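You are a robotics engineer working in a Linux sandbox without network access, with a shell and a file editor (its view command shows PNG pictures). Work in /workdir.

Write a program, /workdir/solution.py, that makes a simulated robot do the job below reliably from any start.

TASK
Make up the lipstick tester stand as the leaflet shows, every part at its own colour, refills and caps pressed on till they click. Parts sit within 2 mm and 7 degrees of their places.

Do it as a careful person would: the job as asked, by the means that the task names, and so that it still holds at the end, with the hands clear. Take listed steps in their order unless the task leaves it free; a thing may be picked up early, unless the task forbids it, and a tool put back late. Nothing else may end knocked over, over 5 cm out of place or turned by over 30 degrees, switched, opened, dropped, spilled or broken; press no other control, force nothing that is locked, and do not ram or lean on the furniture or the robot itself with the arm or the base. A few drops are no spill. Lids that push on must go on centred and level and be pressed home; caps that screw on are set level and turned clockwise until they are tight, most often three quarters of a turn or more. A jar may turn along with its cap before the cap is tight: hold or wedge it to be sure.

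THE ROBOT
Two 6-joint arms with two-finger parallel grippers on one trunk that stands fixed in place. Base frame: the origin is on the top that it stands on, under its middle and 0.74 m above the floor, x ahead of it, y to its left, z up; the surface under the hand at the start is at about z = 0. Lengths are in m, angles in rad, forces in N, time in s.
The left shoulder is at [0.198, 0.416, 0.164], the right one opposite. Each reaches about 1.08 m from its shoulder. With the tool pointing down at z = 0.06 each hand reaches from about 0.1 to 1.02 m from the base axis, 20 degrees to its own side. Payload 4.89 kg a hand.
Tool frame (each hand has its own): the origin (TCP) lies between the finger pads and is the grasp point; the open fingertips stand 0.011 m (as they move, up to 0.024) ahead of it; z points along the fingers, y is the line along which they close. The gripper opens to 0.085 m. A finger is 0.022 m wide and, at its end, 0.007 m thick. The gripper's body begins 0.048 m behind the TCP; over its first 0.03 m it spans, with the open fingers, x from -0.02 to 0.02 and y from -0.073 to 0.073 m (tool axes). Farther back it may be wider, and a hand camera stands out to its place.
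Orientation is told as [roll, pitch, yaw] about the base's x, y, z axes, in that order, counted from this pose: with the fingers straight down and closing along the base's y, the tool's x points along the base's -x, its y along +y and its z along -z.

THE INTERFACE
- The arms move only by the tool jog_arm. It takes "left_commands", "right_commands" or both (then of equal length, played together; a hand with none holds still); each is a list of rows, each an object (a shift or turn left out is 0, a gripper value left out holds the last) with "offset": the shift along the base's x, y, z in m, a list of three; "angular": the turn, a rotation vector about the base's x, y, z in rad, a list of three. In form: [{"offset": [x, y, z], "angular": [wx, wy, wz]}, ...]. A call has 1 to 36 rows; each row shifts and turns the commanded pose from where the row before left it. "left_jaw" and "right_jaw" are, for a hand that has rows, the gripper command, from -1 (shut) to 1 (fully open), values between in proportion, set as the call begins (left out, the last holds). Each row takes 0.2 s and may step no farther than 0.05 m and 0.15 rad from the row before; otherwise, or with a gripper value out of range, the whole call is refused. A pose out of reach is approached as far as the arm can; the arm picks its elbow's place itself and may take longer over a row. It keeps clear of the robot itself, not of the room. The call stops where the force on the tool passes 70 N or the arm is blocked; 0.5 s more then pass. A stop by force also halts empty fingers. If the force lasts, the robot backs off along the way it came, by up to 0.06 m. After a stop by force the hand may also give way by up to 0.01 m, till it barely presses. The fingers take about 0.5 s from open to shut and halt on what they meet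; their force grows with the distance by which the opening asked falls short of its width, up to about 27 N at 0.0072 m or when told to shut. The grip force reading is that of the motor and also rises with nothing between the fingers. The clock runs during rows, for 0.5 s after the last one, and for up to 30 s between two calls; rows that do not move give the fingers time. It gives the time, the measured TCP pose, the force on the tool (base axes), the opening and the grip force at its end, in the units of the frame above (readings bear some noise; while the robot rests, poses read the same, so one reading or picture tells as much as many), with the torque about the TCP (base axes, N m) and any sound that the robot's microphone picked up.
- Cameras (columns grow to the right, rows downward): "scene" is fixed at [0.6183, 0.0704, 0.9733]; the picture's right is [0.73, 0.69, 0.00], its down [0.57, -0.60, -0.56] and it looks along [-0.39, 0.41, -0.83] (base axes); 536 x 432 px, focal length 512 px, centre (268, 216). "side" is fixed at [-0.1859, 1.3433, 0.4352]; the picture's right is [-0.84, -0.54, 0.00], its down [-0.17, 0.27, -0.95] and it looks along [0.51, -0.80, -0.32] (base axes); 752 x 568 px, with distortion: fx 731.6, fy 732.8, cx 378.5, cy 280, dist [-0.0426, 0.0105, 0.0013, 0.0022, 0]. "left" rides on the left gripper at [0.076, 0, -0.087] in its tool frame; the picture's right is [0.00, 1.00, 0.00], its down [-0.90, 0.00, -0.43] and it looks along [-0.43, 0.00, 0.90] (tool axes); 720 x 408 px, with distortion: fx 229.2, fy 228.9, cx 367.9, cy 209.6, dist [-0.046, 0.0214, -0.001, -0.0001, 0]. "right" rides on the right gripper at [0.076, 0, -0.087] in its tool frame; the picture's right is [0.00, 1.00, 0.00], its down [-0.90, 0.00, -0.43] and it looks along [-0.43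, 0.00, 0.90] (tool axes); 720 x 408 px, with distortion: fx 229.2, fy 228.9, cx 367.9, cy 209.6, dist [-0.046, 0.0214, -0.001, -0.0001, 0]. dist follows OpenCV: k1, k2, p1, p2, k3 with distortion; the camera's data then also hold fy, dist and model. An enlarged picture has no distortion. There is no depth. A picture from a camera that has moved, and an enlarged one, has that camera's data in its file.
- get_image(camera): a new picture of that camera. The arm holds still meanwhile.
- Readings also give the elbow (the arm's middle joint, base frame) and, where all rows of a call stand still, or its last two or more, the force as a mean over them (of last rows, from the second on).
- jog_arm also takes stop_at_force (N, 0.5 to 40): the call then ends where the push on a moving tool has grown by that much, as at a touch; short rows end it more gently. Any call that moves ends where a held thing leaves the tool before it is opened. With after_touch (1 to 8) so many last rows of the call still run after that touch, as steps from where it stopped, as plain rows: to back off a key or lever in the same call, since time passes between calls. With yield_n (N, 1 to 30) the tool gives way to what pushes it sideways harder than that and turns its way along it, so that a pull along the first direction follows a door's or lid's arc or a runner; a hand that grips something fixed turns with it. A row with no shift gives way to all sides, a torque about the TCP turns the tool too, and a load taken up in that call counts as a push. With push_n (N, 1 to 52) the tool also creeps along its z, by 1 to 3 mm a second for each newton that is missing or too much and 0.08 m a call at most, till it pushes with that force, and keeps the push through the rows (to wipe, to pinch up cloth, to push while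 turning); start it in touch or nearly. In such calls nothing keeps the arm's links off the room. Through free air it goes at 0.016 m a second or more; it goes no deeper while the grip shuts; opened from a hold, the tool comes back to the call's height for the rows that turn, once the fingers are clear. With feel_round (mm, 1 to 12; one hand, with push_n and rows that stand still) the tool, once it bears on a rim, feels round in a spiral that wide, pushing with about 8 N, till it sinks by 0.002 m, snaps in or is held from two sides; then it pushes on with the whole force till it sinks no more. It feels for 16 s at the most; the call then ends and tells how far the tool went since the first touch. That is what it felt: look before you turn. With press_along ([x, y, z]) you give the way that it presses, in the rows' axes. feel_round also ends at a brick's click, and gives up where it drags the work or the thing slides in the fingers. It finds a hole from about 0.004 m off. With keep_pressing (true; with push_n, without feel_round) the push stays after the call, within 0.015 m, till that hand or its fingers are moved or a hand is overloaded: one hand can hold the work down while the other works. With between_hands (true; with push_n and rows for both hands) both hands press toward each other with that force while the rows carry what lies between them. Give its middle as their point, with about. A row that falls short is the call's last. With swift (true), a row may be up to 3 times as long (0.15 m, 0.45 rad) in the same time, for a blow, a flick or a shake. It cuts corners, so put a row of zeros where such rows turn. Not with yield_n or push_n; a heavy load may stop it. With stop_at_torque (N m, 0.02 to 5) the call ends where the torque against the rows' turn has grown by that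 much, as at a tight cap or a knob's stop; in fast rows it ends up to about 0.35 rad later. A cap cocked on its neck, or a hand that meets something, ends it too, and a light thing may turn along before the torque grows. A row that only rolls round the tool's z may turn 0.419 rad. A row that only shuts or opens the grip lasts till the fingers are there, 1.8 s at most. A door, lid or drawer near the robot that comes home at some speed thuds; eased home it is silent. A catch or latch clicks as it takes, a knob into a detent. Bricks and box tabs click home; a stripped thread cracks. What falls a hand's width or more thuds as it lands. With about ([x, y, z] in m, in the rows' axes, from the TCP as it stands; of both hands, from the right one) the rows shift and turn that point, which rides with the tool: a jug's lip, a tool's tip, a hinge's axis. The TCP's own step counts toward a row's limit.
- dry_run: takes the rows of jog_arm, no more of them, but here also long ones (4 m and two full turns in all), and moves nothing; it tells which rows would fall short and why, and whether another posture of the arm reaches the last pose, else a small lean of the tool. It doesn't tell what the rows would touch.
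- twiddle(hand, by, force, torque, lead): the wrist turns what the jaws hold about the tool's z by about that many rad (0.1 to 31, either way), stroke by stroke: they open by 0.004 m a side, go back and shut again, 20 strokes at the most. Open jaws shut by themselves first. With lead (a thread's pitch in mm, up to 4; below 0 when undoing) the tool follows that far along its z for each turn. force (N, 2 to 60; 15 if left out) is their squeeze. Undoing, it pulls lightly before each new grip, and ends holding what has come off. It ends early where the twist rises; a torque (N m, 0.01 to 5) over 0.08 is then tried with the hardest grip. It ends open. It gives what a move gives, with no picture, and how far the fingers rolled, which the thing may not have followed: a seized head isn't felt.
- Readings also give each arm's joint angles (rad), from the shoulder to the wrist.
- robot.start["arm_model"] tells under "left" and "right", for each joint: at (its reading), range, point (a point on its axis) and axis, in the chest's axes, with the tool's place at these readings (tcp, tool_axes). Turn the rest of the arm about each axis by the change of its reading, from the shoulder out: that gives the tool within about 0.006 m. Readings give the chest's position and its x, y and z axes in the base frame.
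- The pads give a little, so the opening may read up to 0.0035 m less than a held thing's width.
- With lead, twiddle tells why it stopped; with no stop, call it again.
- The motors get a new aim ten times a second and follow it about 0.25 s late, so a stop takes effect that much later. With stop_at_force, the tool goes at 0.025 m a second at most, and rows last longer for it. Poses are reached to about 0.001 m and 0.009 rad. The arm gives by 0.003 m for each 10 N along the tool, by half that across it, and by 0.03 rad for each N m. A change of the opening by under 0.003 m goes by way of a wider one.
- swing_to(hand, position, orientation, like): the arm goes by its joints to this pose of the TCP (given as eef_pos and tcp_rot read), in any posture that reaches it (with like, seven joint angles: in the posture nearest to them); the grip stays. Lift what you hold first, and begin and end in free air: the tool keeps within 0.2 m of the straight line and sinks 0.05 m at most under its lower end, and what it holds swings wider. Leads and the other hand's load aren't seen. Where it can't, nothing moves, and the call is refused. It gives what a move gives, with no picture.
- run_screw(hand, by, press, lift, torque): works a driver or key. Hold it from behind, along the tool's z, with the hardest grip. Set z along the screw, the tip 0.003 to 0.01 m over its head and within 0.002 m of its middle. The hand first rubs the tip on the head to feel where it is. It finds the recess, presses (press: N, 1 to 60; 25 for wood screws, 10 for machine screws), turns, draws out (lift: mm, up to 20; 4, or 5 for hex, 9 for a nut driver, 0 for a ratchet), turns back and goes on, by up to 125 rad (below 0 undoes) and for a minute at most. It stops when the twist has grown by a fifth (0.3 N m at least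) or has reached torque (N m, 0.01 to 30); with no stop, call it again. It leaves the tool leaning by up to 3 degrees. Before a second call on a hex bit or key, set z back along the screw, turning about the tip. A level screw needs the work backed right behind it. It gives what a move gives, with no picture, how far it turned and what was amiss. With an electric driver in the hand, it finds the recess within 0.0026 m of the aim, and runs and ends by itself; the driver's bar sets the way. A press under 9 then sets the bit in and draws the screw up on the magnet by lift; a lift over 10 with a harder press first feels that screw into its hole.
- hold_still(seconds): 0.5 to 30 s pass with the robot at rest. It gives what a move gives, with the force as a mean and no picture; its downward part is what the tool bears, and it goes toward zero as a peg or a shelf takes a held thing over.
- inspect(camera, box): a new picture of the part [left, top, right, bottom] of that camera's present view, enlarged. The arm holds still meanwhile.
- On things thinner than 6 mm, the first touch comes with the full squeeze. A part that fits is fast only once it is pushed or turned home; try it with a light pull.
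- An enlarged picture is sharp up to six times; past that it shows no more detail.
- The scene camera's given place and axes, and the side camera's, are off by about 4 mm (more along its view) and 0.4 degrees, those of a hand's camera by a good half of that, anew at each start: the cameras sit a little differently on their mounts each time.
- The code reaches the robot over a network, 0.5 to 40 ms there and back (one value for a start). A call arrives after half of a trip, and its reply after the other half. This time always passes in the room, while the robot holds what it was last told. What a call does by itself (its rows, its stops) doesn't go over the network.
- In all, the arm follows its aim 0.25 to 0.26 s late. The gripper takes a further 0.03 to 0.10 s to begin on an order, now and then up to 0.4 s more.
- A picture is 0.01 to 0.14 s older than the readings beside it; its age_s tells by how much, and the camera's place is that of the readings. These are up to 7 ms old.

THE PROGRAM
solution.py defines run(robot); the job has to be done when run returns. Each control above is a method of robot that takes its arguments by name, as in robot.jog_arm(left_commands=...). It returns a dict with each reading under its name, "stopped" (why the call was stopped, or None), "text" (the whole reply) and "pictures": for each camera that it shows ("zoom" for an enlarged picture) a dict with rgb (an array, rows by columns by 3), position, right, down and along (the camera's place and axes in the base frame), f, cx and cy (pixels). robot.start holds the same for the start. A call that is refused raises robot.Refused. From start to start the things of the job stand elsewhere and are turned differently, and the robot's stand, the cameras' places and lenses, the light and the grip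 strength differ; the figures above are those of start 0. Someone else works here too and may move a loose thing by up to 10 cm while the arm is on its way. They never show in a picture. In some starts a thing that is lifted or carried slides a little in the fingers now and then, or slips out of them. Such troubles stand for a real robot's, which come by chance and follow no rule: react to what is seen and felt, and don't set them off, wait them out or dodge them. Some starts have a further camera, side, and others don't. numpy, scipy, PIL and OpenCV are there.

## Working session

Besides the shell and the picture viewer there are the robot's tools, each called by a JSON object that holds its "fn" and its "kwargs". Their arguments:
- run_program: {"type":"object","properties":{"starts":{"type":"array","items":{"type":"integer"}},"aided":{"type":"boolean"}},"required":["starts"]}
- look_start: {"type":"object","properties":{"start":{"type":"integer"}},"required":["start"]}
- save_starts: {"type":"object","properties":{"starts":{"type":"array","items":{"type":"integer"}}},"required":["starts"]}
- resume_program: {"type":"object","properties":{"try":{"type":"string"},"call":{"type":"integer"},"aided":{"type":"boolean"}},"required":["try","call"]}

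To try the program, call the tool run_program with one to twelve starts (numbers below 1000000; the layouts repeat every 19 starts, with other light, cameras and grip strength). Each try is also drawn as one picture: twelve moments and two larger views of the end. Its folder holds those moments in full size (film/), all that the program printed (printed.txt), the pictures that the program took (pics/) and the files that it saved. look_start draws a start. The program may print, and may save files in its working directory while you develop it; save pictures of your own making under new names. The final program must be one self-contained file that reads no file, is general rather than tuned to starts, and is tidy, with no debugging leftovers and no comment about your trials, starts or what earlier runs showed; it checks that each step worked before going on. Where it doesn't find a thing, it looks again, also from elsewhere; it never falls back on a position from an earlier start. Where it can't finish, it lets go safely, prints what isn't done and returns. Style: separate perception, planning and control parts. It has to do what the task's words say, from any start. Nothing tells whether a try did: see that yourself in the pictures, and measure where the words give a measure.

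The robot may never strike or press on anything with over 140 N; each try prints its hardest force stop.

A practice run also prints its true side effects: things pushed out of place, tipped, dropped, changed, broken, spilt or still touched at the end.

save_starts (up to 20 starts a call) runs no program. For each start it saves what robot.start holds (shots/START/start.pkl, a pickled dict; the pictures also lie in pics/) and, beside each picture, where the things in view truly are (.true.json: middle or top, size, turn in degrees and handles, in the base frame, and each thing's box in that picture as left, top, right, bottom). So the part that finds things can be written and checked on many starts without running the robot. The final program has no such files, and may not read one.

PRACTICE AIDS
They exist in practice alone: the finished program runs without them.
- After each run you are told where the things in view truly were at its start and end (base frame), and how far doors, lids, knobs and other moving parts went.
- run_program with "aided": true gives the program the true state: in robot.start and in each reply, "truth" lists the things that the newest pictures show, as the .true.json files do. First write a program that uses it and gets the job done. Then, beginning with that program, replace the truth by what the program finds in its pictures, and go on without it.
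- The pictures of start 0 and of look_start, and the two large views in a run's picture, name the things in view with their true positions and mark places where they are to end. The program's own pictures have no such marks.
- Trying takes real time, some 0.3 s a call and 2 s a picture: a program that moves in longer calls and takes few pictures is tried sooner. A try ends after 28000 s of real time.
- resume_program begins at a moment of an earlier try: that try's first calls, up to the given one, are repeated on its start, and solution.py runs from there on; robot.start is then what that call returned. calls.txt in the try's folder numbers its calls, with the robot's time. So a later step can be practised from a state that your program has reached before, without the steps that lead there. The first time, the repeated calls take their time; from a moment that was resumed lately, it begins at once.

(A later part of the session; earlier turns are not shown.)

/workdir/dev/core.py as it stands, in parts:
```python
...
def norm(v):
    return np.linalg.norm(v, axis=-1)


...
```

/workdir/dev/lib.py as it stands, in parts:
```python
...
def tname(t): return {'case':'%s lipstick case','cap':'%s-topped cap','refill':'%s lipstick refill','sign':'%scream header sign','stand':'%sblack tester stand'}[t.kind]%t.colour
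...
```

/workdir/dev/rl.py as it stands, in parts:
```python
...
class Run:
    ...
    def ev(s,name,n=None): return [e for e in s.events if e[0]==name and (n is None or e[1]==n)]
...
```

```bash
cd /workdir && cat src/c_see.py | sed -n 1,260p
```

```text
# ======================================================================================
# Perception
# ======================================================================================

# The colour that the table has in a balanced picture.
WOOD = np.exp([0.17, 0.0, -0.29])


def ramp(x, start, end):
    """0 up to the start, 1 from the end on, and even between them."""
    return np.clip((x - start) / (end - start), 0, 1)


def band(x, low, high, soft):
    """1 between two limits and 0 beyond them, with soft flanks."""
    return ramp(x, low - soft, low + soft) * ramp(x, high + soft, high - soft)


class Camera:
    """The hand camera: its seat on the tool and its colour balance, both learnt from its pictures."""

    def __init__(self, picture, tool):
        self.told = self.offset = given_axes(picture).T @ (picture["position"] - origin(tool))
        self.mount, self.twist = axes(tool).T @ given_axes(picture), np.zeros(3)
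        self.gain = np.ones(3, np.float32) / 120

    def balance(self, views):
        """Scales the channels so that the wooden table gets one fixed colour."""
        pixels = np.concatenate([v.rgb[:v.rgb.shape[0] // 2:3, ::3].reshape(-1, 3) for v in views]) + 1.0
        warmth = np.log(pixels[:, 0] / pixels[:, 2])
        wood = (warmth > 0.2) & (pixels.sum(1) > 150)
        for _ in range(3):
            wood = (abs(warmth - np.median(warmth[wood])) < 0.12) & (pixels.sum(1) > 150)
        self.gain = np.float32(WOOD / np.median(pixels[wood] / pixels[wood, 1:2], 0) / np.median(pixels[wood, 1]))


def given_axes(picture):
    u, _, v = np.linalg.svd(np.array([picture["right"], picture["down"], picture["along"]]).T)
    return u @ v


class View:
    """A picture of the hand camera, free of distortion, with soft maps of what each pixel shows."""

    def __init__(self, picture, tool, opening, camera, arm=()):
        self.tool, self.opening, self.camera, self.arm, self.given = tool, opening, camera, arm, given_axes(picture)
        self.lens = np.array([[picture["f"], 0, picture["cx"]], [0, picture.get("fy", picture["f"]), picture["cy"]], [0, 0, 1]])
        self.rgb, self.maps, self.found = np.ascontiguousarray(picture["rgb"]), {}, {}
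        if "dist" in picture:
            self.rgb = cv2.undistort(self.rgb, self.lens, np.array(picture["dist"], float))
        self.size = np.array(self.rgb.shape[1::-1])

    @property
    def eye(self):
        return origin(self.tool) + self.given @ self.camera.offset

    @property
    def matrix(self):
        """Takes a point, counted from the eye, to homogeneous pixels."""
        return self.lens @ (self.given @ cv2.Rodrigues(self.camera.twist)[0]).T

    def project(self, points):
        p = (points - self.eye) @ self.matrix.T
        return p[..., :2] / np.maximum(p[..., 2:], 1e-3)

    def scale(self, point):
        """Pixels per metre at a point."""
        return self.lens[0, 0] / max((point - self.eye) @ self.matrix[2], 1e-3)

    def faces(self, points):
        return ((points - self.eye) @ self.matrix[2]).min() > 0.01

    def rays(self, pixels):
        return unit(np.c_[pixels, np.ones(len(pixels))] @ np.linalg.inv(self.matrix).T)

    def on_level(self, pixels, height):
        rays = self.rays(pixels)
        return self.eye + rays * ((height - self.eye[2]) / np.minimum(rays[:, 2], -1e-3))[:, None]

    def sample(self, name, points):
        """A map's values at points of the room; 0 outside the picture."""
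        pixels = self.project(points)
        return ndimage.map_coordinates(self.bytes(name), [pixels[..., 1], pixels[..., 0]], np.float32, order=1) / 255

    def behind_hand(self, points):
        to_tool = np.linalg.inv(self.tool)
        eye, points = carry(to_tool, self.eye[None])[0], carry(to_tool, points)
        return np.any([solid.hides(eye, points, 0.001) for solid in hand_solids(self.opening)[1:]], 0)

    def unhidden(self, points, others, margin):
        """Which points are in the picture, with neither the hand nor one of some things before them."""
        hidden = np.any([self.behind_hand(points)] + [other.hides(self.eye, points, margin) for other in others], 0)
        return ~hidden & (abs(self.project(points) - self.size / 2) < self.size / 2 - 4).all(1)

    def shows(self, point):
        """Whether a point is in the picture, with neither the hand nor the arm before it."""
        sight = np.linspace(self.eye, point, 20)
        return ((point - self.eye) @ self.matrix[2] > 0.05 and self.sample("open", point[None])[0] > 0.5
                and all(segment_distance(sight, a, b).min() > 0.75 * radius for a, b, radius in self.arm))

    def balanced(self):
        return cv2.GaussianBlur(np.float32(self.rgb), (0, 0), 0.6) * self.camera.gain

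    def bytes(self, name):
        if not self.maps:
            self.maps = {name: np.uint8(255 * np.clip(values, 0, 1) + 0.5) for name, values in self.make_maps()}
        return self.maps[name]

    def __getitem__(self, name):
        return self.bytes(name) * np.float32(1 / 255)

    def make_maps(self):
        """For each pixel: how clear of the hand it is, how light, and how like each paint."""
        mask = np.ones(self.rgb.shape[:2], np.float32)
        for solid in hand_solids(self.opening):
            corners = carry(self.tool, solid.points)
            if self.faces(corners):
                cv2.fillConvexPoly(mask, cv2.convexHull(np.int32(self.project(corners))), 0)
        r, g, b = cv2.split(self.balanced())
        total = r + g + b + 0.1
        hue, strength, light = np.degrees(np.arctan2(b - g, r - g)), np.hypot(b - g, r - g) / total, total / 3
        tint = strength - 0.1 * ramp(hue, 6, 10) * ramp(strength, 0.2, 0.3)
        colours = {
            "red": band(hue, -14, 7, 2) * ramp(strength, 0.17, 0.26),
            "orange": band(hue, -38, -15, 2) * ramp(strength, 0.16, 0.22),
            "pink": band(hue, -2, 26, 3) * band(tint, 0.09, 0.27, 0.025),
            "purple": band(hue, 27, 80, 3) * ramp(strength, 0.06, 0.11)}
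        yield from colours.items()
        yield "any", np.max(list(colours.values()), 0)
        yield "open", mask
        yield "light", light / 2
        yield "gold", band(hue, -75, -40, 2) * ramp(strength, 0.15, 0.19)
        yield "table", band(hue, -68, -42, 3) * band(strength, 0.075, 0.15, 0.012) * ramp(light, 0.25, 0.35)
        yield "grey", ramp(strength, 0.085, 0.06)
        yield "pale", ramp(strength, 0.08, 0.06) * ramp(light, 0.5, 0.7)
        yield "brown", band(hue, -44, -12, 3) * band(strength, 0.055, 0.18, 0.015) * ramp(light, 0.75, 0.6)

    def without(self, outlines):
        """A copy in which the pixels within some outlines in the room tell nothing."""
        view, mask = copy.copy(self), np.ones_like(self.bytes("open"))
        for points in filter(self.faces, outlines):
            cv2.fillConvexPoly(mask, cv2.convexHull(np.int32(self.project(points))), 0)
        view.maps = {name: values if name == "light" else values * mask for name, values in self.maps.items()}
        return view

    def patches(self, colour):
        """The middle pixels of the patches of one colour."""
        if colour not in self.found:
            zoom = max(1, round(self.lens[0, 0] / 230))
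            mask = cv2.morphologyEx(np.uint8(self[colour] > 0.5), cv2.MORPH_CLOSE, np.ones((2 * zoom - 1,) * 2, np.uint8))
            mask = cv2.morphologyEx(mask, cv2.MORPH_OPEN, np.ones((3, 3), np.uint8))
            _, _, stats, middles = cv2.connectedComponentsWithStats(mask)
            self.found[colour] = middles[1:][stats[1:, 4] >= 12 * zoom ** 2]
        return self.found[colour]


class Window:
    """The part of a view round one thing, in which its shape is drawn and held against the picture."""

    def __init__(self, view, thing, margin=0.008):
        self.view, self.scale = view, view.scale(thing.middle)
        pixels = view.project(thing.corners)
        low = np.clip(pixels.min(0) - margin * self.scale, 0, view.size - 2).astype(int)
        high = np.clip(pixels.max(0) + margin * self.scale, low + 2, view.size).astype(int)
        self.step = max(1.0, np.sqrt(np.prod(high - low)) / 45)
        count = np.maximum((high - low) / self.step, 1).astype(int)
        xs, ys = (a + (np.arange(n) + 0.5) * (b - a) / n - 0.5 for a, b, n in zip(low, high, count))
        self.pixels = np.stack(np.meshgrid(xs, ys), -1).reshape(-1, 2)

        def cut(name):
            part = np.float32(view.bytes(name)[low[1]:high[1], low[0]:high[0]]) / 255
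            return cv2.resize(part, count.tolist(), interpolation=cv2.INTER_AREA).ravel()
        self.table, self.open = cut("table"), cut("open")
        self.seen = {s.side: cut(thing.colour if s.side == "colour" else s.side) for s in SHAPES[thing.kind] if s.side != "clear"}
        self.weight = np.sqrt(np.clip(sum(self.seen.values()) + self.table, 0.2 * self.open, 1))

    def outside(self, points):
        """Signed distance of each pixel from the outline of a convex solid, in pixels."""
        hull = cv2.convexHull(np.float32(self.view.project(points)))[:, 0]
        sides = np.roll(hull, -1, 0) - hull
        normals = unit(np.stack([sides[:, 1], -sides[:, 0]], -1))
        return (self.pixels @ normals.T - dot(hull, normals)).max(1)

    def draw(self, kind, pose, blur):
        """How much of each pixel each paint covers."""
        solids = [(carry(pose, solid.points), solid.side) for solid in SHAPES[kind]]
        solids.sort(key=lambda solid: -abs((solid[0].mean(0) - self.view.eye) @ pose[:3, 2]))
        cover = {paint: 0.0 for _, paint in solids}
        for points, paint in solids:
            inside = np.clip(0.5 - self.outside(points) / (1.5 * self.step + blur * self.scale), 0, 1)
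            cover = {p: c * (1 - inside) + inside * (p == paint) for p, c in cover.items()}
        return cover

    def mismatch(self, kind, pose, blur):
        cover = self.draw(kind, pose, blur)
        terms = [self.weight * (cover[paint] - seen) * (0.6 if paint == "gold" else 1) for paint, seen in self.seen.items()]
        return np.concatenate(terms + [0.4 * self.table * cover.get("clear", 0)])

    def likeness(self, thing, whole=True):
        """About 1 where the picture shows just this thing (or its painted end) at this pose, else 0 or less."""
        cover = self.draw(thing.kind, thing.pose, 0)
        seen = dict(self.seen, clear=1 - np.maximum(self.table, sum(self.seen.values())))
        end = SHAPES[thing.kind][-1]
        filled = {paint: (c * seen[paint]).sum() / ((c * np.maximum(self.open, seen[paint])).sum() + 3) for paint, c in cover.items()}
        rim = band(self.outside(carry(thing.pose, end.points)) / self.scale, 0.0015, 0.005, 0.0005)
        spill = (rim * seen[end.side]).sum() / (rim.sum() + 3)
        return (0.3 * filled[end.side] + 0.7 * min(filled.values()) if whole else filled[end.side]) - spill

    def table_round(self, thing):
        """The share of bare table in the band round the thing's outline."""
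        rim = self.outside(thing.corners) > 0.002 * self.scale
        return (rim * self.table).sum() / (rim.sum() + 3)


def nudged(thing, change):
    """The thing's pose after a shift and a turn about its middle (six numbers)."""
    spin = cv2.Rodrigues(change[3:])[0]
    return frame(thing.middle + change[:3] + spin @ (origin(thing.pose) - thing.middle), spin @ axes(thing.pose))


def freedoms(thing, names):
    """Moves of about a millimetre: along x, y and z, round the upright (w), the two tilts (t) and the spin (s)."""
    arm = 0.07 if thing.kind in ("sign", "stand", "rack") else 0.025
    moves = {"x": [np.r_[X, 0 * X]], "y": [np.r_[Y, 0 * X]], "z": [np.r_[Z, 0 * X]],
             "w": [np.r_[0 * X, Z / arm]], "t": [np.r_[0 * X, thing.pose[:3, k] / arm] for k in (0, 1)],
             "s": [np.r_[0 * X, thing.pose[:3, 2] / (arm / 2)]]}
    return 0.001 * np.array([move for name in names for move in moves[name]])


def fit_shape(thing, views, free, blurs=(0.004, 0.002, 0.001, 0.0, 0.0)):
    """Moves a thing until its drawn shape covers what the views show; also scores the match."""
    windows = [Window(view, thing) for view in views]
    for blur in blurs:
        moves = freedoms(thing, free) if isinstance(free, str) else free
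        errors = np.array([np.concatenate([w.mismatch(thing.kind, nudged(thing, move), blur) for w in windows])
                           for move in [0 * moves[0], *(0.3 * moves)]])
        slope = (errors[1:] - errors[0]) / 0.3
        normal = slope @ slope.T
        damping = (0.01 * np.trace(normal) / len(moves) + 1e-6) * np.eye(len(moves))
        step = -np.linalg.solve(normal + damping, slope @ errors[0])
        thing = replace(thing, pose=nudged(thing, np.clip(1.3 * step, -4, 4) @ moves))
    scores = sorted((w.likeness(thing) for w in windows), reverse=True)
    return replace(thing, score=float(np.mean(scores[:max(2, len(scores) - 2)])))


def colour_spots(views, colour):
    """Points in the room at which patches of one colour from several views meet, each with those views."""
    owner = np.concatenate([np.full(len(v.patches(colour)), k) for k, v in enumerate(views)])
    rays = np.concatenate([v.rays(v.patches(colour)) for v in views])
    eyes = np.array([v.eye for v in views])[owner]
    a, b = np.triu_indices(len(rays), 1)
    cross = np.cross(rays[a], rays[b])
    reach = dot(np.cross(eyes[b] - eyes[a], rays[b]), cross) / np.maximum(dot(cross, cross), 1e-9)
    points = eyes[a] + reach[:, None] * rays[a]
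    apart = abs(dot(eyes[b] - eyes[a], unit(cross)))
    good = (norm(cross) > 0.2) & (apart < 0.007) & (reach > 0.08) & (abs(points[:, 2] - 0.05) < 0.055)
    points, pairs = points[good], np.c_[a, b][good]
    votes = np.clip(1.5 - norm(np.cross(points[:, None] - eyes, rays)) / 0.007, 0, 1)
```

```bash
cd /workdir && cat > dev/t13.py <<'E'
import sys; sys.path.insert(0,'/workdir/dev')
from rl import *
import os
# leaning cases/caps reported by find_parts, against the truth
for d in sorted(glob.glob('/workdir/runs/*/rec.pkl')):
    name=d.split('/')[-2]
    try: R=Run(name)
    except Exception as e: continue
    for e in R.ev('find_parts'):
        for p in e[3]:
            T=e[5].get(tname(p))
            if p.kind in('case','cap') and T and (0.01<abs(np.sin(2*p.tilt)) or 4<T['tilt']%90<86) and np.linalg.norm(p.middle-T['centre'])<0.02:
                print(name,e[1],len(e[6]),p.name,'s%.2f'%p.score,'tilt %.0f/%d'%(np.degrees(p.tilt),T['tilt']),'err %.1f'%(1e3*np.linalg.norm(p.middle-T['centre'])),'z %.3f'%T['centre'][2])
E
OMP_NUM_THREADS=1 python3 dev/t13.py 2>&1 | tail -60; sed -n 260,361p src/c_see.py | head -30
```

```text
015_start22 99 4 pink case s0.27 tilt 90/46 err 4.1 z 0.033
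015_start22 111 3 pink case s0.25 tilt 90/46 err 4.7 z 0.033
015_start22 158 17 pink case s0.30 tilt 90/46 err 4.0 z 0.033
015_start22 164 17 pink case s0.30 tilt 90/46 err 4.0 z 0.033
015_start22 212 4 pink case s0.38 tilt 90/46 err 13.6 z 0.033
015_start22 263 4 pink case s0.33 tilt 90/46 err 14.4 z 0.033
015_start22 294 4 pink case s0.28 tilt 90/46 err 4.2 z 0.033
015_start22 306 3 pink case s0.27 tilt 90/46 err 4.3 z 0.033
015_start22 353 17 pink case s0.28 tilt 90/46 err 4.2 z 0.033
015_start22 365 17 pink case s0.28 tilt 90/46 err 4.2 z 0.033
015_start28 275 4 pink case s0.29 tilt 90/116 err 3.4 z 0.034
015_start28 334 17 pink case s0.25 tilt 90/116 err 3.2 z 0.034
015_start28 340 17 pink case s0.25 tilt 90/116 err 3.2 z 0.034
016_start22 168 4 orange case s0.29 tilt 90/45 err 4.1 z 0.033
016_start22 180 3 orange case s0.75 tilt 46/45 err 1.3 z 0.033
016_start22 554 3 red cap s0.61 tilt 90/89 err 0.5 z 0.036
016_start7 79 4 orange case s0.27 tilt 90/49 err 4.0 z 0.033
016_start7 91 3 orange case s0.80 tilt 48/49 err 0.4 z 0.033
016_start7 111 4 orange case s0.28 tilt 0/45 err 3.4 z 0.033
016_start7 123 3 orange case s0.84 tilt 45/45 err 0.7 z 0.033
024_start112 193 3 orange cap s0.52 tilt 23/0 err 9.7 z 0.024
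025_start120 178 4 red case s0.56 tilt 90/45 err 4.4 z 0.033
026_start131 46 3 red cap s0.59 tilt 1/0 err 1.0 z 0.024
026_start131 46 3 orange cap s0.49 tilt 61/0 err 19.0 z 0.024
026_start132 87 3 pink case s0.64 tilt 1/0 err 1.4 z 0.018
031_start150 47 3 red cap s0.65 tilt 1/0 err 0.9 z 0.024
031_start150 47 3 purple case s0.43 tilt 13/0 err 4.5 z 0.018
031_start150 189 4 purple case s0.27 tilt 90/53 err 4.5 z 0.038
031_start150 202 3 purple case s0.71 tilt 54/53 err 0.5 z 0.038
031_start150 211 3 purple case s0.69 tilt 53/53 err 1.3 z 0.038
    votes = np.clip(1.5 - norm(np.cross(points[:, None] - eyes, rays)) / 0.007, 0, 1)
    unused, spots = np.ones(len(rays), bool), []
    while unused[pairs].all(1).any():
        best = np.argmax((votes @ unused) * unused[pairs].all(1))
        used = np.union1d(np.flatnonzero((votes[best] > 0.3) & unused), pairs[best])
        across = np.eye(3) - rays[used, :, None] * rays[used, None, :]
        point = np.linalg.solve(across.sum(0), np.einsum("nij,nj->i", across, eyes[used]))
        spots.append((point, sorted({views[k] for k in owner[used]}, key=lambda v: norm(v.eye - point))))
        unused[used] = False
    return spots


def best_views(views, point, count=5):
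    """The nearest views that have a free sight of a point."""
    return sorted((v for v in views if v.shows(point)), key=lambda v: -v.scale(point))[:count]


def swatch_middles(pose):
    return carry(pose, np.array([(slot_x(k), SWATCH_Y, STAND_TOP) for k in range(4)]))


def stand_likeness(poses, views, colours=None):
    """How well the views show the stand, with its row of swatches on a dark top, at each of these poses."""
    inner = np.array([square(0.008, 0.004, slot_x(k), SWATCH_Y) + STAND_TOP * Z for k in range(4)])
    gaps = np.array([(slot_x(k - 0.5), SWATCH_Y, STAND_TOP) for k in range(5)])
    top = np.array([(x, y, STAND_TOP) for x in np.linspace(-0.09, 0.09, 5) for y in (-0.01, 0.015, 0.044)])
    scores = []
    for view in views:
        swatches = np.mean([view.sample(colours[k] if colours else "any", carry(poses, inner[k])).mean(-1) for k in range(4)], 0)
        wrong = view.sample("any", carry(poses, gaps)).mean(-1) + view.sample("table", carry(poses, top)).mean(-1)
```

```bash
cd /workdir && cat src/f_plan.py
```

```text
# ======================================================================================
# Planning
# ======================================================================================

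# The height on a part at which the pads begin, that of its axis as it lies, and the turns that leave it alike.
GRIP_FROM = {"case": 0.018, "refill": 0.0235, "cap": 0.018, "sign": 0.074}
LYING_HEIGHT = {"case": 0.011, "refill": 0.0105, "cap": 0.0105}
LIKE_TURNS = {"case": 4, "refill": 24, "cap": 24, "sign": 2}

# How much wider than a part the fingers open; how far before a grip they halt; how high a part is lined up.
WIDE, AJAR = 0.018, 0.009
HOVER, SAFE_HEIGHT = 0.06, 0.115

# Gaps to things on the table, and the cost of a pose by the number of them that it keeps.
MARGINS = (0.0, 0.003, 0.006, 0.009, 0.015, 0.024)
FINGER_COST = np.array([np.inf, 8, 3, 1.2, 0.5, 0.1, 0])
BODY_COST = np.array([np.inf, 20, 8, 3, 1.5, 0.4, 0])
SET_DOWN_COST, LAY_DOWN_COST = 5.0, 15.0


@functools.lru_cache(maxsize=64)
def hand_skin(opening):
    """Points on the fingers, and on the rest of the hand."""
    solids = hand_solids(opening)
    return (np.concatenate([s.skin(0.005) for s in solids if s.high > -0.025]),
            np.concatenate([s.skin(0.011) for s in solids if s.high <= -0.025]))


@dataclass(eq=False)
class Hold:
    """A way to hold a part.

    It has the tool's pose in the part's frame, the opening in the grip and on the way there, a cost for its risk,
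    the number of like poses round the part's axis, and whether the part can be pressed home in it.
    """
    pose: np.ndarray
    width: float
    opening: float
    doubt: float
    turns: int
    lean: float
    bite: float
    fits: bool


def make_hold(part, lean, bite=0.009, start=None, play=WIDE, askew=False):
    """The tool leans about its closing line; the pads begin at a height on the part and bite so far past its axis."""
    kind, rotation = part.kind, turn(np.radians(lean) * Y) @ DOWN
    height = (start or GRIP_FROM[kind]) + bite * abs(rotation[2, 2]) + PAD_HALF_WIDTH * abs(rotation[0, 2])
    pose = frame(height * Z + (bite - tip_reach(WIDTH[kind])) * rotation[:, 2], rotation)
    shallow = max(0.009 - bite - 0.008 * abs(rotation[2, 2]) * (abs(lean) > 42), 0)
    edge_on = kind == "sign" and lean > -5
    doubt = 200 * shallow + 20 * (0.009 - bite) + 200 * (WIDE - play) + askew * (3 + 1000 * (0.009 - bite)) + bool(start) + 2 * edge_on
    opening = WIDTH[kind] * (1.4 if askew else 1) + play
    fits = not start and not askew and -30 <= lean <= 76 and bite > -0.005
    return Hold(pose, WIDTH[kind], opening, doubt, 24 if askew else LIKE_TURNS[kind], lean, bite, fits)


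def usual_holds(part):
    """Holds from which a part can be pressed home."""
    leans = (0, 10, -10, 20, -20, 30, -30, 40) + (() if part.kind == "sign" else (50, 60, 68, 75, -45, -55))
    bites = (0.009,) if part.tilt < 0.3 or part.kind == "sign" else (0.009, 0.006, 0.004, 0.0025, 0.001)
    return [make_hold(part, lean, bite) for lean in leans for bite in bites]


def corner_holds(sign, play=WIDE, higher=0.0):
    """Holds all along the sign's top edge and round its upper corners."""
    return [replace(hold, pose=shifted(hold.pose, aside * X + higher * Z), doubt=hold.doubt + 20 * abs(aside) + 200 * higher, fits=True)
            for hold in (make_hold(sign, lean, play=play) for lean in range(-60, 91, 15))
            for aside in (-0.052, -0.03, 0, 0.03, 0.052) if aside * hold.lean > 0 or abs(hold.lean) <= 30]


def awkward_holds(part):
    """Holds for a part that is hard to get at; most are only good for moving it to a better place."""
    if part.kind == "sign":
        return corner_holds(part) + corner_holds(part, AJAR) + corner_holds(part, AJAR, 0.01)
    if part.tilt < 0.3:
        bites = [(bite, False) for bite in (0.009, 0.005, 0.001, -0.004, -0.0065)] + [(0.009, True), (0.001, True)]
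        return [make_hold(part, lean, bite, None, play, askew) for lean in (-45, -30, -15, 0, 15, 30, 40, 50, 60)
                for play in (WIDE, AJAR) for bite, askew in (bites if part.kind == "case" else bites[:2])]
    if part.tilt > np.pi - 0.3:
        return [make_hold(part, side * lean, bite, start, play) for side in (1, -1) for lean in (120, 132, 144, 162, 180)
                for bite in (0.009, 0.004, 0.001) for start in (0.002, 0.008) for play in (WIDE, AJAR)]
    return [make_hold(part, side * lean, bite, start, play) for side in (1, -1) for lean in range(28, 156, 8)
            for bite in (0.008, 0.004, 0.001, -0.001) for start in (None, 0.016, 0.010, 0.004) for play in (WIDE, AJAR)]


def endwise_holds(part):
    """Holds by the two ends, for a part that lies along something; for a refill they are the last resort."""
    length = HEIGHT[part.kind]
    return [Hold(frame(length / 2 * Z + (bite - tip_reach(length)) * X + aside * Y, np.array([side * Y, side * Z, X]).T),
                 length, length + play, 2 + 200 * (WIDE - play) + 20 * (part.kind == "refill"), 24, 0, bite, False)
            for side in (1, -1) for aside in (0, 0.007, -0.007) for bite in (0.006, 0.002) for play in (WIDE, AJAR)]


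def sign_touches():
    """Ways to press on the lying sign with the open fingers: the tool's pose and the tips in its frame, and a cost."""
    places = [(0, 0, yaw) for yaw in range(0, 360, 30)]
    places += [(side * 0.036, 0, yaw) for side in (1, -1) for yaw in (0, 180)]
    places += [(0, side * 0.056, yaw) for side in (1, -1) for yaw in (90, 270)]
    for (x, y, yaw), lean in itertools.product(places, np.radians([0, 20, -20, 35, -35])):
        touch = np.linalg.inv(flat_sign(0 * X, 0.0)) @ pointing_down((x, y, WIDTH["sign"]), np.radians(yaw))
        tool = touch @ frame(0 * X, turn(lean * Y)) @ frame((np.sign(lean) * PAD_HALF_WIDTH, 0, -tip_reach(FULL_OPENING)))
        doubt = 0.5 * bool(x or y) + 3 * abs(lean) + 1.5 * (not y) * np.sin(np.radians(yaw)) ** 2
        yield tool, carry(touch, np.array([0.046 * Y, -0.046 * Y])), doubt


def span(part, tool):
    """How far apart a part keeps the fingers."""
    return (HEIGHT if abs(part.pose[:3, 2] @ tool[:3, 1]) > 0.85 else WIDTH)[part.kind]


def fills(opening, part, tool):
    """Whether the opening is what it should be with this part between the fingers."""
    return max(span(part, tool) - 0.0055, 0.0015) < opening < span(part, tool) + 0.011


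def ways_to_hold(part):
    """Families of holds, the better ones first, each with the part as the closing fingers will turn it."""
    yield part, usual_holds(part)
    yield part, awkward_holds(part)
    if part.kind != "sign" and abs(part.pose[2, 2]) < 0.6:
        yield replace(part), endwise_holds(part)
    if part.kind != "sign" and abs(part.pose[2, 2]) < 0.2:
        for skew in np.radians([20, -20, 40, -40]):
            play = AJAR + (2 * PAD_HALF_WIDTH * abs(np.sin(skew)) + WIDTH[part.kind]) / np.cos(skew) - WIDTH[part.kind]
            start = HEIGHT[part.kind] / 2 - PAD_HALF_WIDTH + 0.003 * (part.kind == "refill")
            holds = [replace(make_hold(part, side * lean, bite, start, play), doubt=3 + 5 * abs(skew))
                     for side in (1, -1) for lean in range(28, 156, 8) for bite in (0.005, 0.001)]
            yield replace(part, pose=nudged(part, np.r_[0 * X, skew * Z])), holds


def like_poses(part, count):
    """The poses that differ from a part's own by equal turns about its axis."""
    return part.pose @ standing(np.zeros(3), np.arange(count) * 2 * np.pi / count)


def backed(poses, distance):
    """Tool poses drawn back along the fingers."""
    return poses @ frame(-distance * Z)


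def rise(part):
    """How far a part has to go straight up to come free."""
    return 0.012 if part.corners[:, 2].min() < 0.003 else 0.03


def clamped(part, tool, opening):
    """A part as the closing fingers leave it: midway between them and square to them, or a case by two corners."""
    inside = np.linalg.inv(tool) @ part.pose
    if span(part, tool) > WIDTH[part.kind]:
        return replace(part, pose=shifted(part.pose, tool[:3, 1] * ((origin(tool) - part.middle) @ tool[:3, 1])))
    axis = unit(inside[:3, 2] * (1, 0, 1))
    squared = frame(carry(inside, HEIGHT[part.kind] / 2 * Z[None])[0] * (1, 0, 1) - HEIGHT[part.kind] / 2 * axis,
                    np.stack([np.cross(Y, axis), Y, axis], -1))
    askew = part.kind == "case" and part.tilt < 0.3 and opening > WIDTH["case"] + 0.005
    return replace(part, pose=tool @ squared @ standing(np.zeros(3), askew * np.pi / 4))


def nearest_like(goal, pose):
    """Of the poses that look the same as a goal, the one nearest to this pose."""
    spin = bearing((axes(goal.pose).T @ axes(pose))[:, 1]) - np.pi / 2
    spin -= wrap(spin, 2 * np.pi / LIKE_TURNS[goal.kind]) * (goal.kind in ("case", "sign"))
    return goal.pose @ standing(np.zeros(3), spin)


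def load_points(part, tool):
    """Points on a held part, in the tool's frame."""
    return carry(np.linalg.inv(tool), part.skin(0.008))


def survey_pose(base, reach, azimuth, height):
    """The tool pointing down, with the wide side of the picture along the arm."""
    return pointing_down(base * (1, 1, 0) + reach * heading(azimuth) + height * Z, azimuth - np.pi / 2)


def next_part(scene, base, setbacks):
    """The part to do next: of the first unfinished step, the one with the fewest setbacks and the nearest seat.

    A cap that will stand in the shoulder's way goes last in its step.
    """
    def rank(key):
        reach = norm((scene.seat(*key).middle - base)[:2])
        return setbacks[key] // 3, key[0] == "cap" and reach < 0.21, reach
    return next((min(set(step) - scene.seated, key=rank) for step in STEPS if not scene.seated.issuperset(step)), None)


class Planner:
    """Chooses grasps, places and routes that keep clear of the robot's body and of what stands on the table."""

    def __init__(self, arm, others, scene, part_key=None):
        self.arm, self.others, self.scene = arm, others, scene
        self.heights, self.rests = scene.relief(part_key), {}
        self.grown = np.array([cv2.dilate(self.heights, disc(margin)) for margin in MARGINS + (0.045,)])
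        points = np.concatenate([thing.skin(0.015) for thing in scene.things(part_key)])
        self.tall = points[(points[:, 2] > 0.07) & (norm(points - arm.base) < 0.3)]
        extremes = np.percentile(np.argwhere(scene.table)[:, ::-1], (0.1, 99.9), 0)
        self.bounds = TABLE_GRID.low + TABLE_GRID.cell * extremes

    def room(self, points, layers=slice(len(MARGINS))):
        """How many of the margins all points (in the last but one axis) keep."""
        cells = np.clip(np.int32(TABLE_GRID.cells(points) + 0.5), 0, np.array(TABLE_GRID.shape[::-1]) - 1)
        return (points[..., 2] > self.grown[layers][:, cells[..., 1], cells[..., 0]] + 0.0012).all(-1).sum(0)

    def shoulder_cost(self, q, points):
        """The shoulder hangs low over the table, so it must keep off tall things near the arm's base."""
        gap = self.arm.shoulder_gap(q, points)
        return np.where(gap > 0.002, 5 * ramp(gap, 0.022, 0.002), np.inf)

    def elbow_cost(self, q):
        """The camera does not see what stands on the floor behind the arm, so the elbow should stay near the table."""
        ends = np.stack(self.arm.capsules(q)[5][:2], -2)[..., :2]
        return 14 * ramp(abs(ends - np.clip(ends, *self.bounds)).sum(-1).max(-1), 0.2, 0.28) ** 2

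    def cost(self, poses, opening, load=None):
        """What each tool pose costs for being near to things; infinite where it is not allowed."""
        fingers, body = hand_skin(round(opening, 3))
        cost = np.full(len(poses), np.inf)
        outposts = np.concatenate([square(PAD_HALF_WIDTH, opening / 2 + out) + (tip_reach(opening) - back) * Z
                                   for out, back in ((0, 0), (0.008, 0), (0.015, 0.01), (0.03, 0.036))])
        index = np.flatnonzero(self.room(carry(poses, outposts), slice(1)))
        if len(index) > 600:
            for some in np.array_split(index, len(index) // 300):
                cost[some] = self.cost(poses[some], opening, load)
            return cost
        q = self.arm.joints(poses[index])
        gap = self.arm.clearance(np.nan_to_num(q, nan=9.0), opening, self.others)
        index, q, gap = (a[gap > 0.003] for a in (index, q, gap))
        wrist = np.concatenate([np.linspace(a, b, 5, axis=-2) - r * Z for a, b, r in self.arm.capsules(q)[6:9]], -2)
        cost[index] = (2 * ramp(gap, 0.025, 0.007) + 8 * ramp(gap, 0.007, 0.003) + self.shoulder_cost(q, self.tall) + self.elbow_cost(q)
                       + np.where(self.room(wrist, slice(-1, None)), 0, np.inf) + BODY_COST[self.room(carry(poses[index], body))])
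        if load is not None:
            cost[index] += self.shoulder_cost(q, carry(poses[index], load))
            fingers = np.concatenate([fingers, load])
        cost[index] += FINGER_COST[self.room(carry(poses[index], fingers))]
        return cost

    def worst(self, stages):
        """The greatest cost of each candidate over several stages, each given as poses and opening."""
        cost = np.zeros(len(stages[0][0]))
        for poses, opening in stages:
            good = np.isfinite(cost)
            cost[good] = np.maximum(cost[good], self.cost(poses[good], opening))
        return cost

    def sight(self, poses, thing):
        """For each tool pose, the share of a thing's upper half that the camera sees past the other things."""
        points = np.linspace(thing.middle, thing.ends[1], 3)
        lines = np.linspace(points, carry(poses, CAMERA_EYE[None]), 90, axis=-2)
        return self.room(lines[..., 5:, :], slice(1)).mean(-1)

    def effort(self, poses, q):
        """A small cost for leaning the tool and for moving the joints far."""
        lean = np.arccos(np.clip(-poses[:, 2, 2], -1, 1))
        return lean + 0.5 * ramp(-poses[:, 2, 0], 0, 1) + 0.15 * np.nan_to_num(abs(self.arm.joints(poses) - q).max(-1))

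    def picks(self, part, holds, q):
        """For each hold that can be had: its cost, the best tool pose for it, and the hold; the cheapest first."""
        found = []
        for width, opening, turns in sorted({(hold.width, hold.opening, hold.turns) for hold in holds}):
            group = [hold for hold in holds if (hold.width, hold.opening, hold.turns) == (width, opening, turns)]
            poses = (like_poses(part, turns) @ np.array([hold.pose for hold in group])[:, None]).reshape(-1, 4, 4)
            stages = [(poses, opening), (poses, width), (shifted(poses, rise(part) * Z), width)]
            stages += [(backed(poses, HOVER * share), opening) for share in (0.3, 0.6, 1)]
            cost = self.worst(stages) + self.effort(poses, q)
            good = np.isfinite(cost)
            cost[good] += 1.5 * (1 - self.sight(poses[good], part))
            found += [(costs.min() + hold.doubt, options[costs.argmin()], hold) for hold, costs, options
                      in zip(group, cost.reshape(-1, turns), poses.reshape(-1, turns, 4, 4)) if np.isfinite(costs.min())]
        return sorted(found, key=lambda pick: pick[0])

    def lowering(self, part, goals, hold, lift, q):
        """The cost of lowering a held part to each of these goals, letting go and rising again."""
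        poses, opening = goals @ hold, span(part, part.pose @ hold) + AJAR
        return self.worst([(shifted(poses, lift * share * Z), opening) for share in (0, 0.3, 0.6, 1)]) + self.effort(poses, q)

    def fitting(self, part, hold, q):
        """The cost of pressing a held part home, and the best pose of the part for that."""
        goals = like_poses(self.scene.seat(*part.key), LIKE_TURNS[part.kind])
        cost = self.lowering(part, goals, hold, SAFE_HEIGHT - SEAT[part.kind], q)
        marks = carry(np.linalg.inv(shifted(goals @ hold, 0.03 * Z)), swatch_middles(self.scene.stand.pose)).reshape(-1, 3)
        hidden = np.any([solid.hides(CAMERA_EYE, marks, 0.005) for solid in hand_solids(WIDTH[part.kind])[1:]], 0)
        cost += 0.3 * hidden.reshape(-1, 4).sum(1) + 2 * ramp(hold[2, 2], -0.6, -0.25)
        cost += self.shoulder_cost(np.nan_to_num(self.arm.joints(goals @ hold)), self.scene.seat(*part.key).skin(0.015))
        return cost.min(), goals[cost.argmin()]

    def pressing(self, part, q):
        """The best way to grip a part that stands in its seat, in the form that transfer gives."""
        play = WIDE if part.key == SIGN else AJAR
        picks = self.picks(part, [make_hold(part, lean, play=play) for lean in (0, 15, -15, 30, -30, 45)], q)
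        return (*picks[0][1:], True) if picks else None

    def free_spots(self, near, count=5):
        """Places on the table with room all round, within easy reach, the nearest first."""
        room = cv2.distanceTransform(np.uint8(self.scene.table & (self.heights == 0)), cv2.DIST_L2, 5) * TABLE_GRID.cell
        cells = np.argwhere(room[::4, ::4] > 0.03) * 4
        points = np.c_[TABLE_GRID.low + TABLE_GRID.cell * cells[:, ::-1], np.zeros(len(cells))]
        reach = norm((points - self.arm.base)[:, :2])
        cost = norm(points - near) + 12 * np.maximum(0.08 - room[tuple(cells.T)], 0) + 5 * np.maximum(abs(reach - 0.36) - 0.1, 0)
        spots = []
        for point in points[np.argsort(cost)[:800]]:
            if len(spots) < count and all(norm(point - spot) > 0.05 for spot in spots):
                spots.append(point)
        return spots

    def resting_poses(self, part, q):
        """Poses for a part on free spots: upright, lying and on its head, each with the cost of going on from there."""
        if part.key not in self.rests:
            places = np.reshape(self.free_spots(part.middle * (1, 1, 0)), (-1, 1, 3))
            spots = standing(places, np.radians(np.arange(0, 360, 15))).reshape(-1, 4, 4)
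            level = frame(LYING_HEIGHT[part.kind] * Z - HEIGHT[part.kind] / 2 * X, turn(np.pi / 2 * Y))
            lying = (spots[:, None] @ level @ standing(np.zeros(3), np.arange(4) * np.pi / 2)).reshape(-1, 4, 4)
            upturned = spots @ frame(HEIGHT[part.kind] * Z, DOWN)
            hold = make_hold(part, 56, 0.0025)
            tools = lying @ hold.pose
            onward = self.worst([(backed(tools, far), hold.opening) for far in (0, HOVER)]) + self.effort(tools, q)
            costs = np.r_[np.zeros(len(spots)), LAY_DOWN_COST + onward.reshape(-1, 4).min(1).repeat(4),
                          np.full(len(spots), 3 * LAY_DOWN_COST)]
            self.rests[part.key] = np.concatenate([spots, lying, upturned]), costs
        return self.rests[part.key]

    def setting_down(self, part, hold, q):
        """The cost of putting a held part on a free spot, and its pose there."""
        goals, onward = self.resting_poses(part, q)
        cost = self.lowering(part, goals, hold, 0.04, q) + onward
        return (cost.min(), goals[cost.argmin()]) if len(goals) else (np.inf, None)

    def transfer(self, part, q, reluctance=0.0, homeward=True):
        """The best way to take a part: its cost, then the tool's pose, the hold and whether it can go straight home."""
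        least, best, detour = np.inf, None, None
        for turned, holds in ways_to_hold(part):
            picks = self.picks(turned, holds, q) if least > SET_DOWN_COST + 3 + LAY_DOWN_COST * (turned is not part) else []
            for cost, pose, hold in picks:
                if homeward and hold.fits and cost < least:
                    cost += self.fitting(part, hold.pose, self.arm.joints(pose))[0]
                    if cost < least:
                        least, best = cost, (pose, hold, True)
            if part.kind == "sign" or least < SET_DOWN_COST + 2:
                continue
            if detour is None:
                upright = usual_holds(replace(part, pose=np.eye(4)))
                detour = SET_DOWN_COST + reluctance + min(20, *(self.fitting(part, hold.pose, q)[0] for hold in upright))
            unlike = {(pick[2].lean, pick[2].bite > 0.005): pick for pick in picks[::-1]}
            for cost, pose, hold in sorted(unlike.values(), key=lambda pick: pick[0]):
                if cost + detour < least:
                    cost += detour + self.setting_down(part, hold.pose, self.arm.joints(pose))[0]
                    if cost < least:
                        least, best = cost, (pose, hold, False)
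        return least, best

    def blocker(self, part, q):
        """The loose neighbour most in the way of taking a part, if it could be taken without such neighbours."""
        near = [other for other in self.scene.loose.values()
                if other.key != part.key and other.kind != "sign" and norm(other.middle - part.middle) < 0.12]
        rest = {key: other for key, other in self.scene.loose.items() if other not in near}
        plan = near and Planner(self.arm, self.others, replace(self.scene, loose=rest), part.key).transfer(part, q)[1]
        if not plan:
            return None
        hand = carry(plan[0], np.concatenate(hand_skin(round(plan[1].opening, 3))))
        return min(near, key=lambda other: segment_distance(hand, *other.ends).min())

    def overhang_cost(self, sign, poses, q):
        """The cost of taking the sign home from each of these poses, in which it lies out over the table's edge."""
        cost = np.full(len(poses), np.inf)
        for hold in corner_holds(sign):
            tools = (poses[:, None] @ like_poses(replace(sign, pose=np.eye(4)), 2) @ hold.pose).reshape(-1, 4, 4)
            taking = self.worst([(backed(tools, far), hold.opening) for far in (0, -0.005, HOVER)]).reshape(-1, 2).min(1)
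            if np.isfinite(taking).any():
                cost = np.minimum(cost, taking + hold.doubt + self.fitting(sign, hold.pose, q)[0])
        return cost

    def slide_tolls(self, yaws, rows, columns, places):
        """What it costs the lying sign to pass each of some places on the table, at each heading."""
        reach, inward = norm((places - self.arm.base)[..., :2]), places[..., 0] - self.bounds[0, 0]
        toll = 1 + 4 * ramp(reach, 0.26, 0.19)
        toll += 50 * (ramp(reach, 0.19, 0.17) + ramp(reach, 0.66, 0.72) + ramp(inward, 0.12, 0.06))
        toll += 2 * (cv2.dilate(self.heights, disc(0.11)) > 0.09)[rows, columns]
        offsets = np.stack(np.meshgrid(*[np.arange(-32, 33) * TABLE_GRID.cell] * 2, [0]), -1)[:, :, 0]
        covers = [(abs(offsets @ heading(yaw)) < 0.05) & (abs(offsets @ heading(yaw + np.pi / 2)) < 0.07) for yaw in yaws]
        taken = np.float32(self.grown[2] > 0)
        return toll + 3 * np.sqrt([abs(cv2.filter2D(taken, -1, np.float32(cover))[rows, columns]) for cover in covers])

    def slide_path(self, sign, q):
        """Poses in which a fallen sign slides to the table's left edge, where the fingers can take it; or None."""
        yaws, top = np.radians(np.arange(0, 360, 15)), bearing(sign.pose[:3, 2])
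        rows, columns = np.mgrid[self.scene.edge_row - 6:0:-4, :TABLE_GRID.shape[1]:4]
        places = np.stack([columns, rows, 0 * rows], -1) * TABLE_GRID.cell + np.r_[TABLE_GRID.low, 0]
        toll = self.slide_tolls(yaws, rows, columns, places)
        total = np.full(toll.shape, np.inf)
        total[np.argmin(abs(wrap(yaws - top)))].flat[np.argmin(norm(places - sign.middle))] = 0
        for _ in range(120):
            slid = ndimage.minimum_filter(total, (1, 3, 3))
            total = np.minimum(total, np.minimum(slid, ndimage.minimum_filter1d(slid, 3, 0, mode="wrap") + 0.9) + toll)
        handy = (abs(places[0, :, 0] - self.arm.base[0] - 0.36) < 0.14) & (np.arange(rows.shape[1]) % 2 == 0)
        ends = np.argwhere(np.isfinite(total[:, 0]) & handy)
        overhanging = flat_sign(places[0, ends[:, 1]], yaws[ends[:, 0]])
        cost = 0.03 * total[:, 0][tuple(ends.T)] + self.overhang_cost(sign, overhanging, q)
        if not np.isfinite(cost).any():
            return None
        nodes, steps = [np.insert(ends[cost.argmin()], 1, 0)], np.array(list(itertools.product((-1, 0, 1), repeat=3)))
        while total[tuple(nodes[-1])] > 0:
            near = nodes[-1] + steps
            near = np.c_[near[:, 0] % len(yaws), np.clip(near[:, 1:], 0, np.array(rows.shape) - 1)]
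            nodes.append(near[np.argmin(total[tuple(near.T)] + 0.9 * abs(steps[:, 0]) + 0.02 * norm(steps))])
        return np.array([flat_sign(sign.middle, top)] + [flat_sign(places[r, c], yaws[k]) for k, r, c in nodes[-2::-1]])

    def dragging(self, sign, path):
        """Tool poses that press on the sign with the open fingertips and take it as far along a path as they can."""
        best, edge = (np.inf, []), TABLE_GRID.point(self.scene.edge_row, 0)[1]
        face = sign.pose[:3, 1] / sign.pose[2, 1]
        for press, tips, doubt in sign_touches():
            tools, tips = path @ press, carry(path, tips)
            levels = sign.middle[2] - (tips[0] - sign.middle)[:, :2] @ face[:2]
            high = max(levels.max() - WIDTH["sign"] / 2, 0) * (norm(origin(path) - origin(path[0])) < 0.06)
            cost = self.cost(shifted(tools, high[:, None] * Z + 0.002 * Z), FULL_OPENING)
            jumps = np.r_[0, abs(np.diff(self.arm.joints(tools), axis=0)).max(1)]
            borne = (tips[..., 1].max(1) < edge + 0.03) & (tips[..., 1].min(1) < edge - 0.012)
            count = np.logical_and.accumulate((cost < 9) & (jumps < 1) & borne).sum()
            if count > 1:
                worth = cost[:count].max() + 2 * (len(path) - count) + 300 * np.ptp(levels) + doubt
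                best = min(best, (worth, shifted(tools[:count], high[0] * Z)), key=lambda b: b[0])
        return best[1]

    def climbs(self, pose, height, opening, load):
        """The best way from a pose up to where the hand and its load pass over everything, and its cost."""
        points = np.concatenate(hand_skin(round(opening, 3)) + (() if load is None else (load,)))
        up = max(0.0, height - carry(pose, points)[:, 2].min())
        out = unit((origin(pose) - self.arm.base) * (1, 1, 0))
        ways = [between(pose, shifted(pose, up * Z + far * out), 8) for far in (0, 0.03, 0.06, 0.1, 0.15, -0.04, -0.08)]
        ways += [between(pose, backed(pose, far), 8) for far in (0.06, 0.12) if far * -pose[2, 2] >= up]
        costs = self.cost(np.concatenate(ways), opening, load).reshape(len(ways), 8)
        reached = np.isfinite(self.arm.joints(np.array(ways))).all(-1)
        stuck = np.logical_and.accumulate(np.isinf(costs), 1) & (np.arange(8) < 5) & reached
        costs = np.where(stuck, 100, costs)[:, 1:].mean(1) + 2 * norm(origin(np.array(ways)[:, -1]) - origin(pose))
        return ways[costs.argmin()], costs.min()

    def route(self, start, goal, opening, load=None):
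        """Legs of tool poses from start to goal: straight if it is near, else up, across by the joints and down."""
        direct = between(start, goal, 8)
        if norm(origin(goal) - origin(start)) < 0.07 and norm(rotvec(axes(goal) @ axes(start).T)) < 0.5:
            if np.isfinite(self.cost(direct[1:], opening, load)).all():
                return [direct]
        best = (np.inf, None)
        for height in (SAFE_HEIGHT + 0.015, 0.18, 0.24, 0.30):
            (up, first), (down, last) = (self.climbs(pose, height, opening, load) for pose in (start, goal))
            if not np.isfinite(first + last):
                continue
            ends = self.arm.joints(np.array([up[-1], down[-1]]))
            for stops in self.detours(ends, height):
                across = self.arm.links(np.concatenate([np.linspace(a, b, int(abs(b - a).max() / 0.05) + 2)[1:]
                                                        for a, b in zip(stops, stops[1:])]))["pose"]
                cost = self.cost(across, opening, load).max() + 0.3 * len(stops) + 5 * height
                best = min(best, (cost, [up, across, between(down[-1], goal, 8)]), key=lambda b: b[0])
                if best[0] < 3.5:
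                    return best[1]
        return best[1]

    def detours(self, ends, height):
        """Joint postures to pass through: none, then ones with the tool upright at an easy reach."""
        yield ends
        for reach in (0.32, 0.42):
            easy = self.arm.joints(pointing_down(self.arm.base * (1, 1, 0) + reach * X + (height + 0.07) * Z, 0.0))
            first, last = (np.r_[end[0], easy[1:5], end[5]] for end in ends)
            yield ends[0], (first + last) / 2, ends[1]
            yield ends[0], first, last, ends[1]

    def viewpoints(self, thing, opening, q, count, height, load=None):
        """Tool poses from which the camera looks down on a thing from different sides."""
        point = thing.middle
        yaws, aside = combinations(np.radians(np.arange(0, 360, 20)), (0.0, 0.06, 0.12, 0.18))
        out = unit((point - self.arm.base) * (1, 1, 0))
        poses = pointing_down(point * (1, 1, 0) + height * Z + aside[:, None] * out + 0.02 * heading(yaws), yaws)
        if thing.kind == "sign":
            poses, aside = np.concatenate([poses @ frame(side * Y) for side in (0.11, -0.11)]), np.tile(aside, 2)
        eyes = carry(poses, CAMERA_EYE[None])[:, 0]
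        toward_fingers = -dot(poses[:, :3, 0], unit(point - eyes))
        cost = (self.cost(poses, opening, load) + self.effort(poses, q) + 10 * aside
                + 12 * ramp(toward_fingers, 0.45, 0.65) + 5 * (1 - self.sight(poses, thing)))
        chosen = []
        while len(chosen) < count and np.isfinite(cost.min()):
            chosen.append(poses[cost.argmin()])
            cost = cost + 6 * ramp(norm(eyes - eyes[cost.argmin()]), 0.15, 0.0)
        return chosen
```

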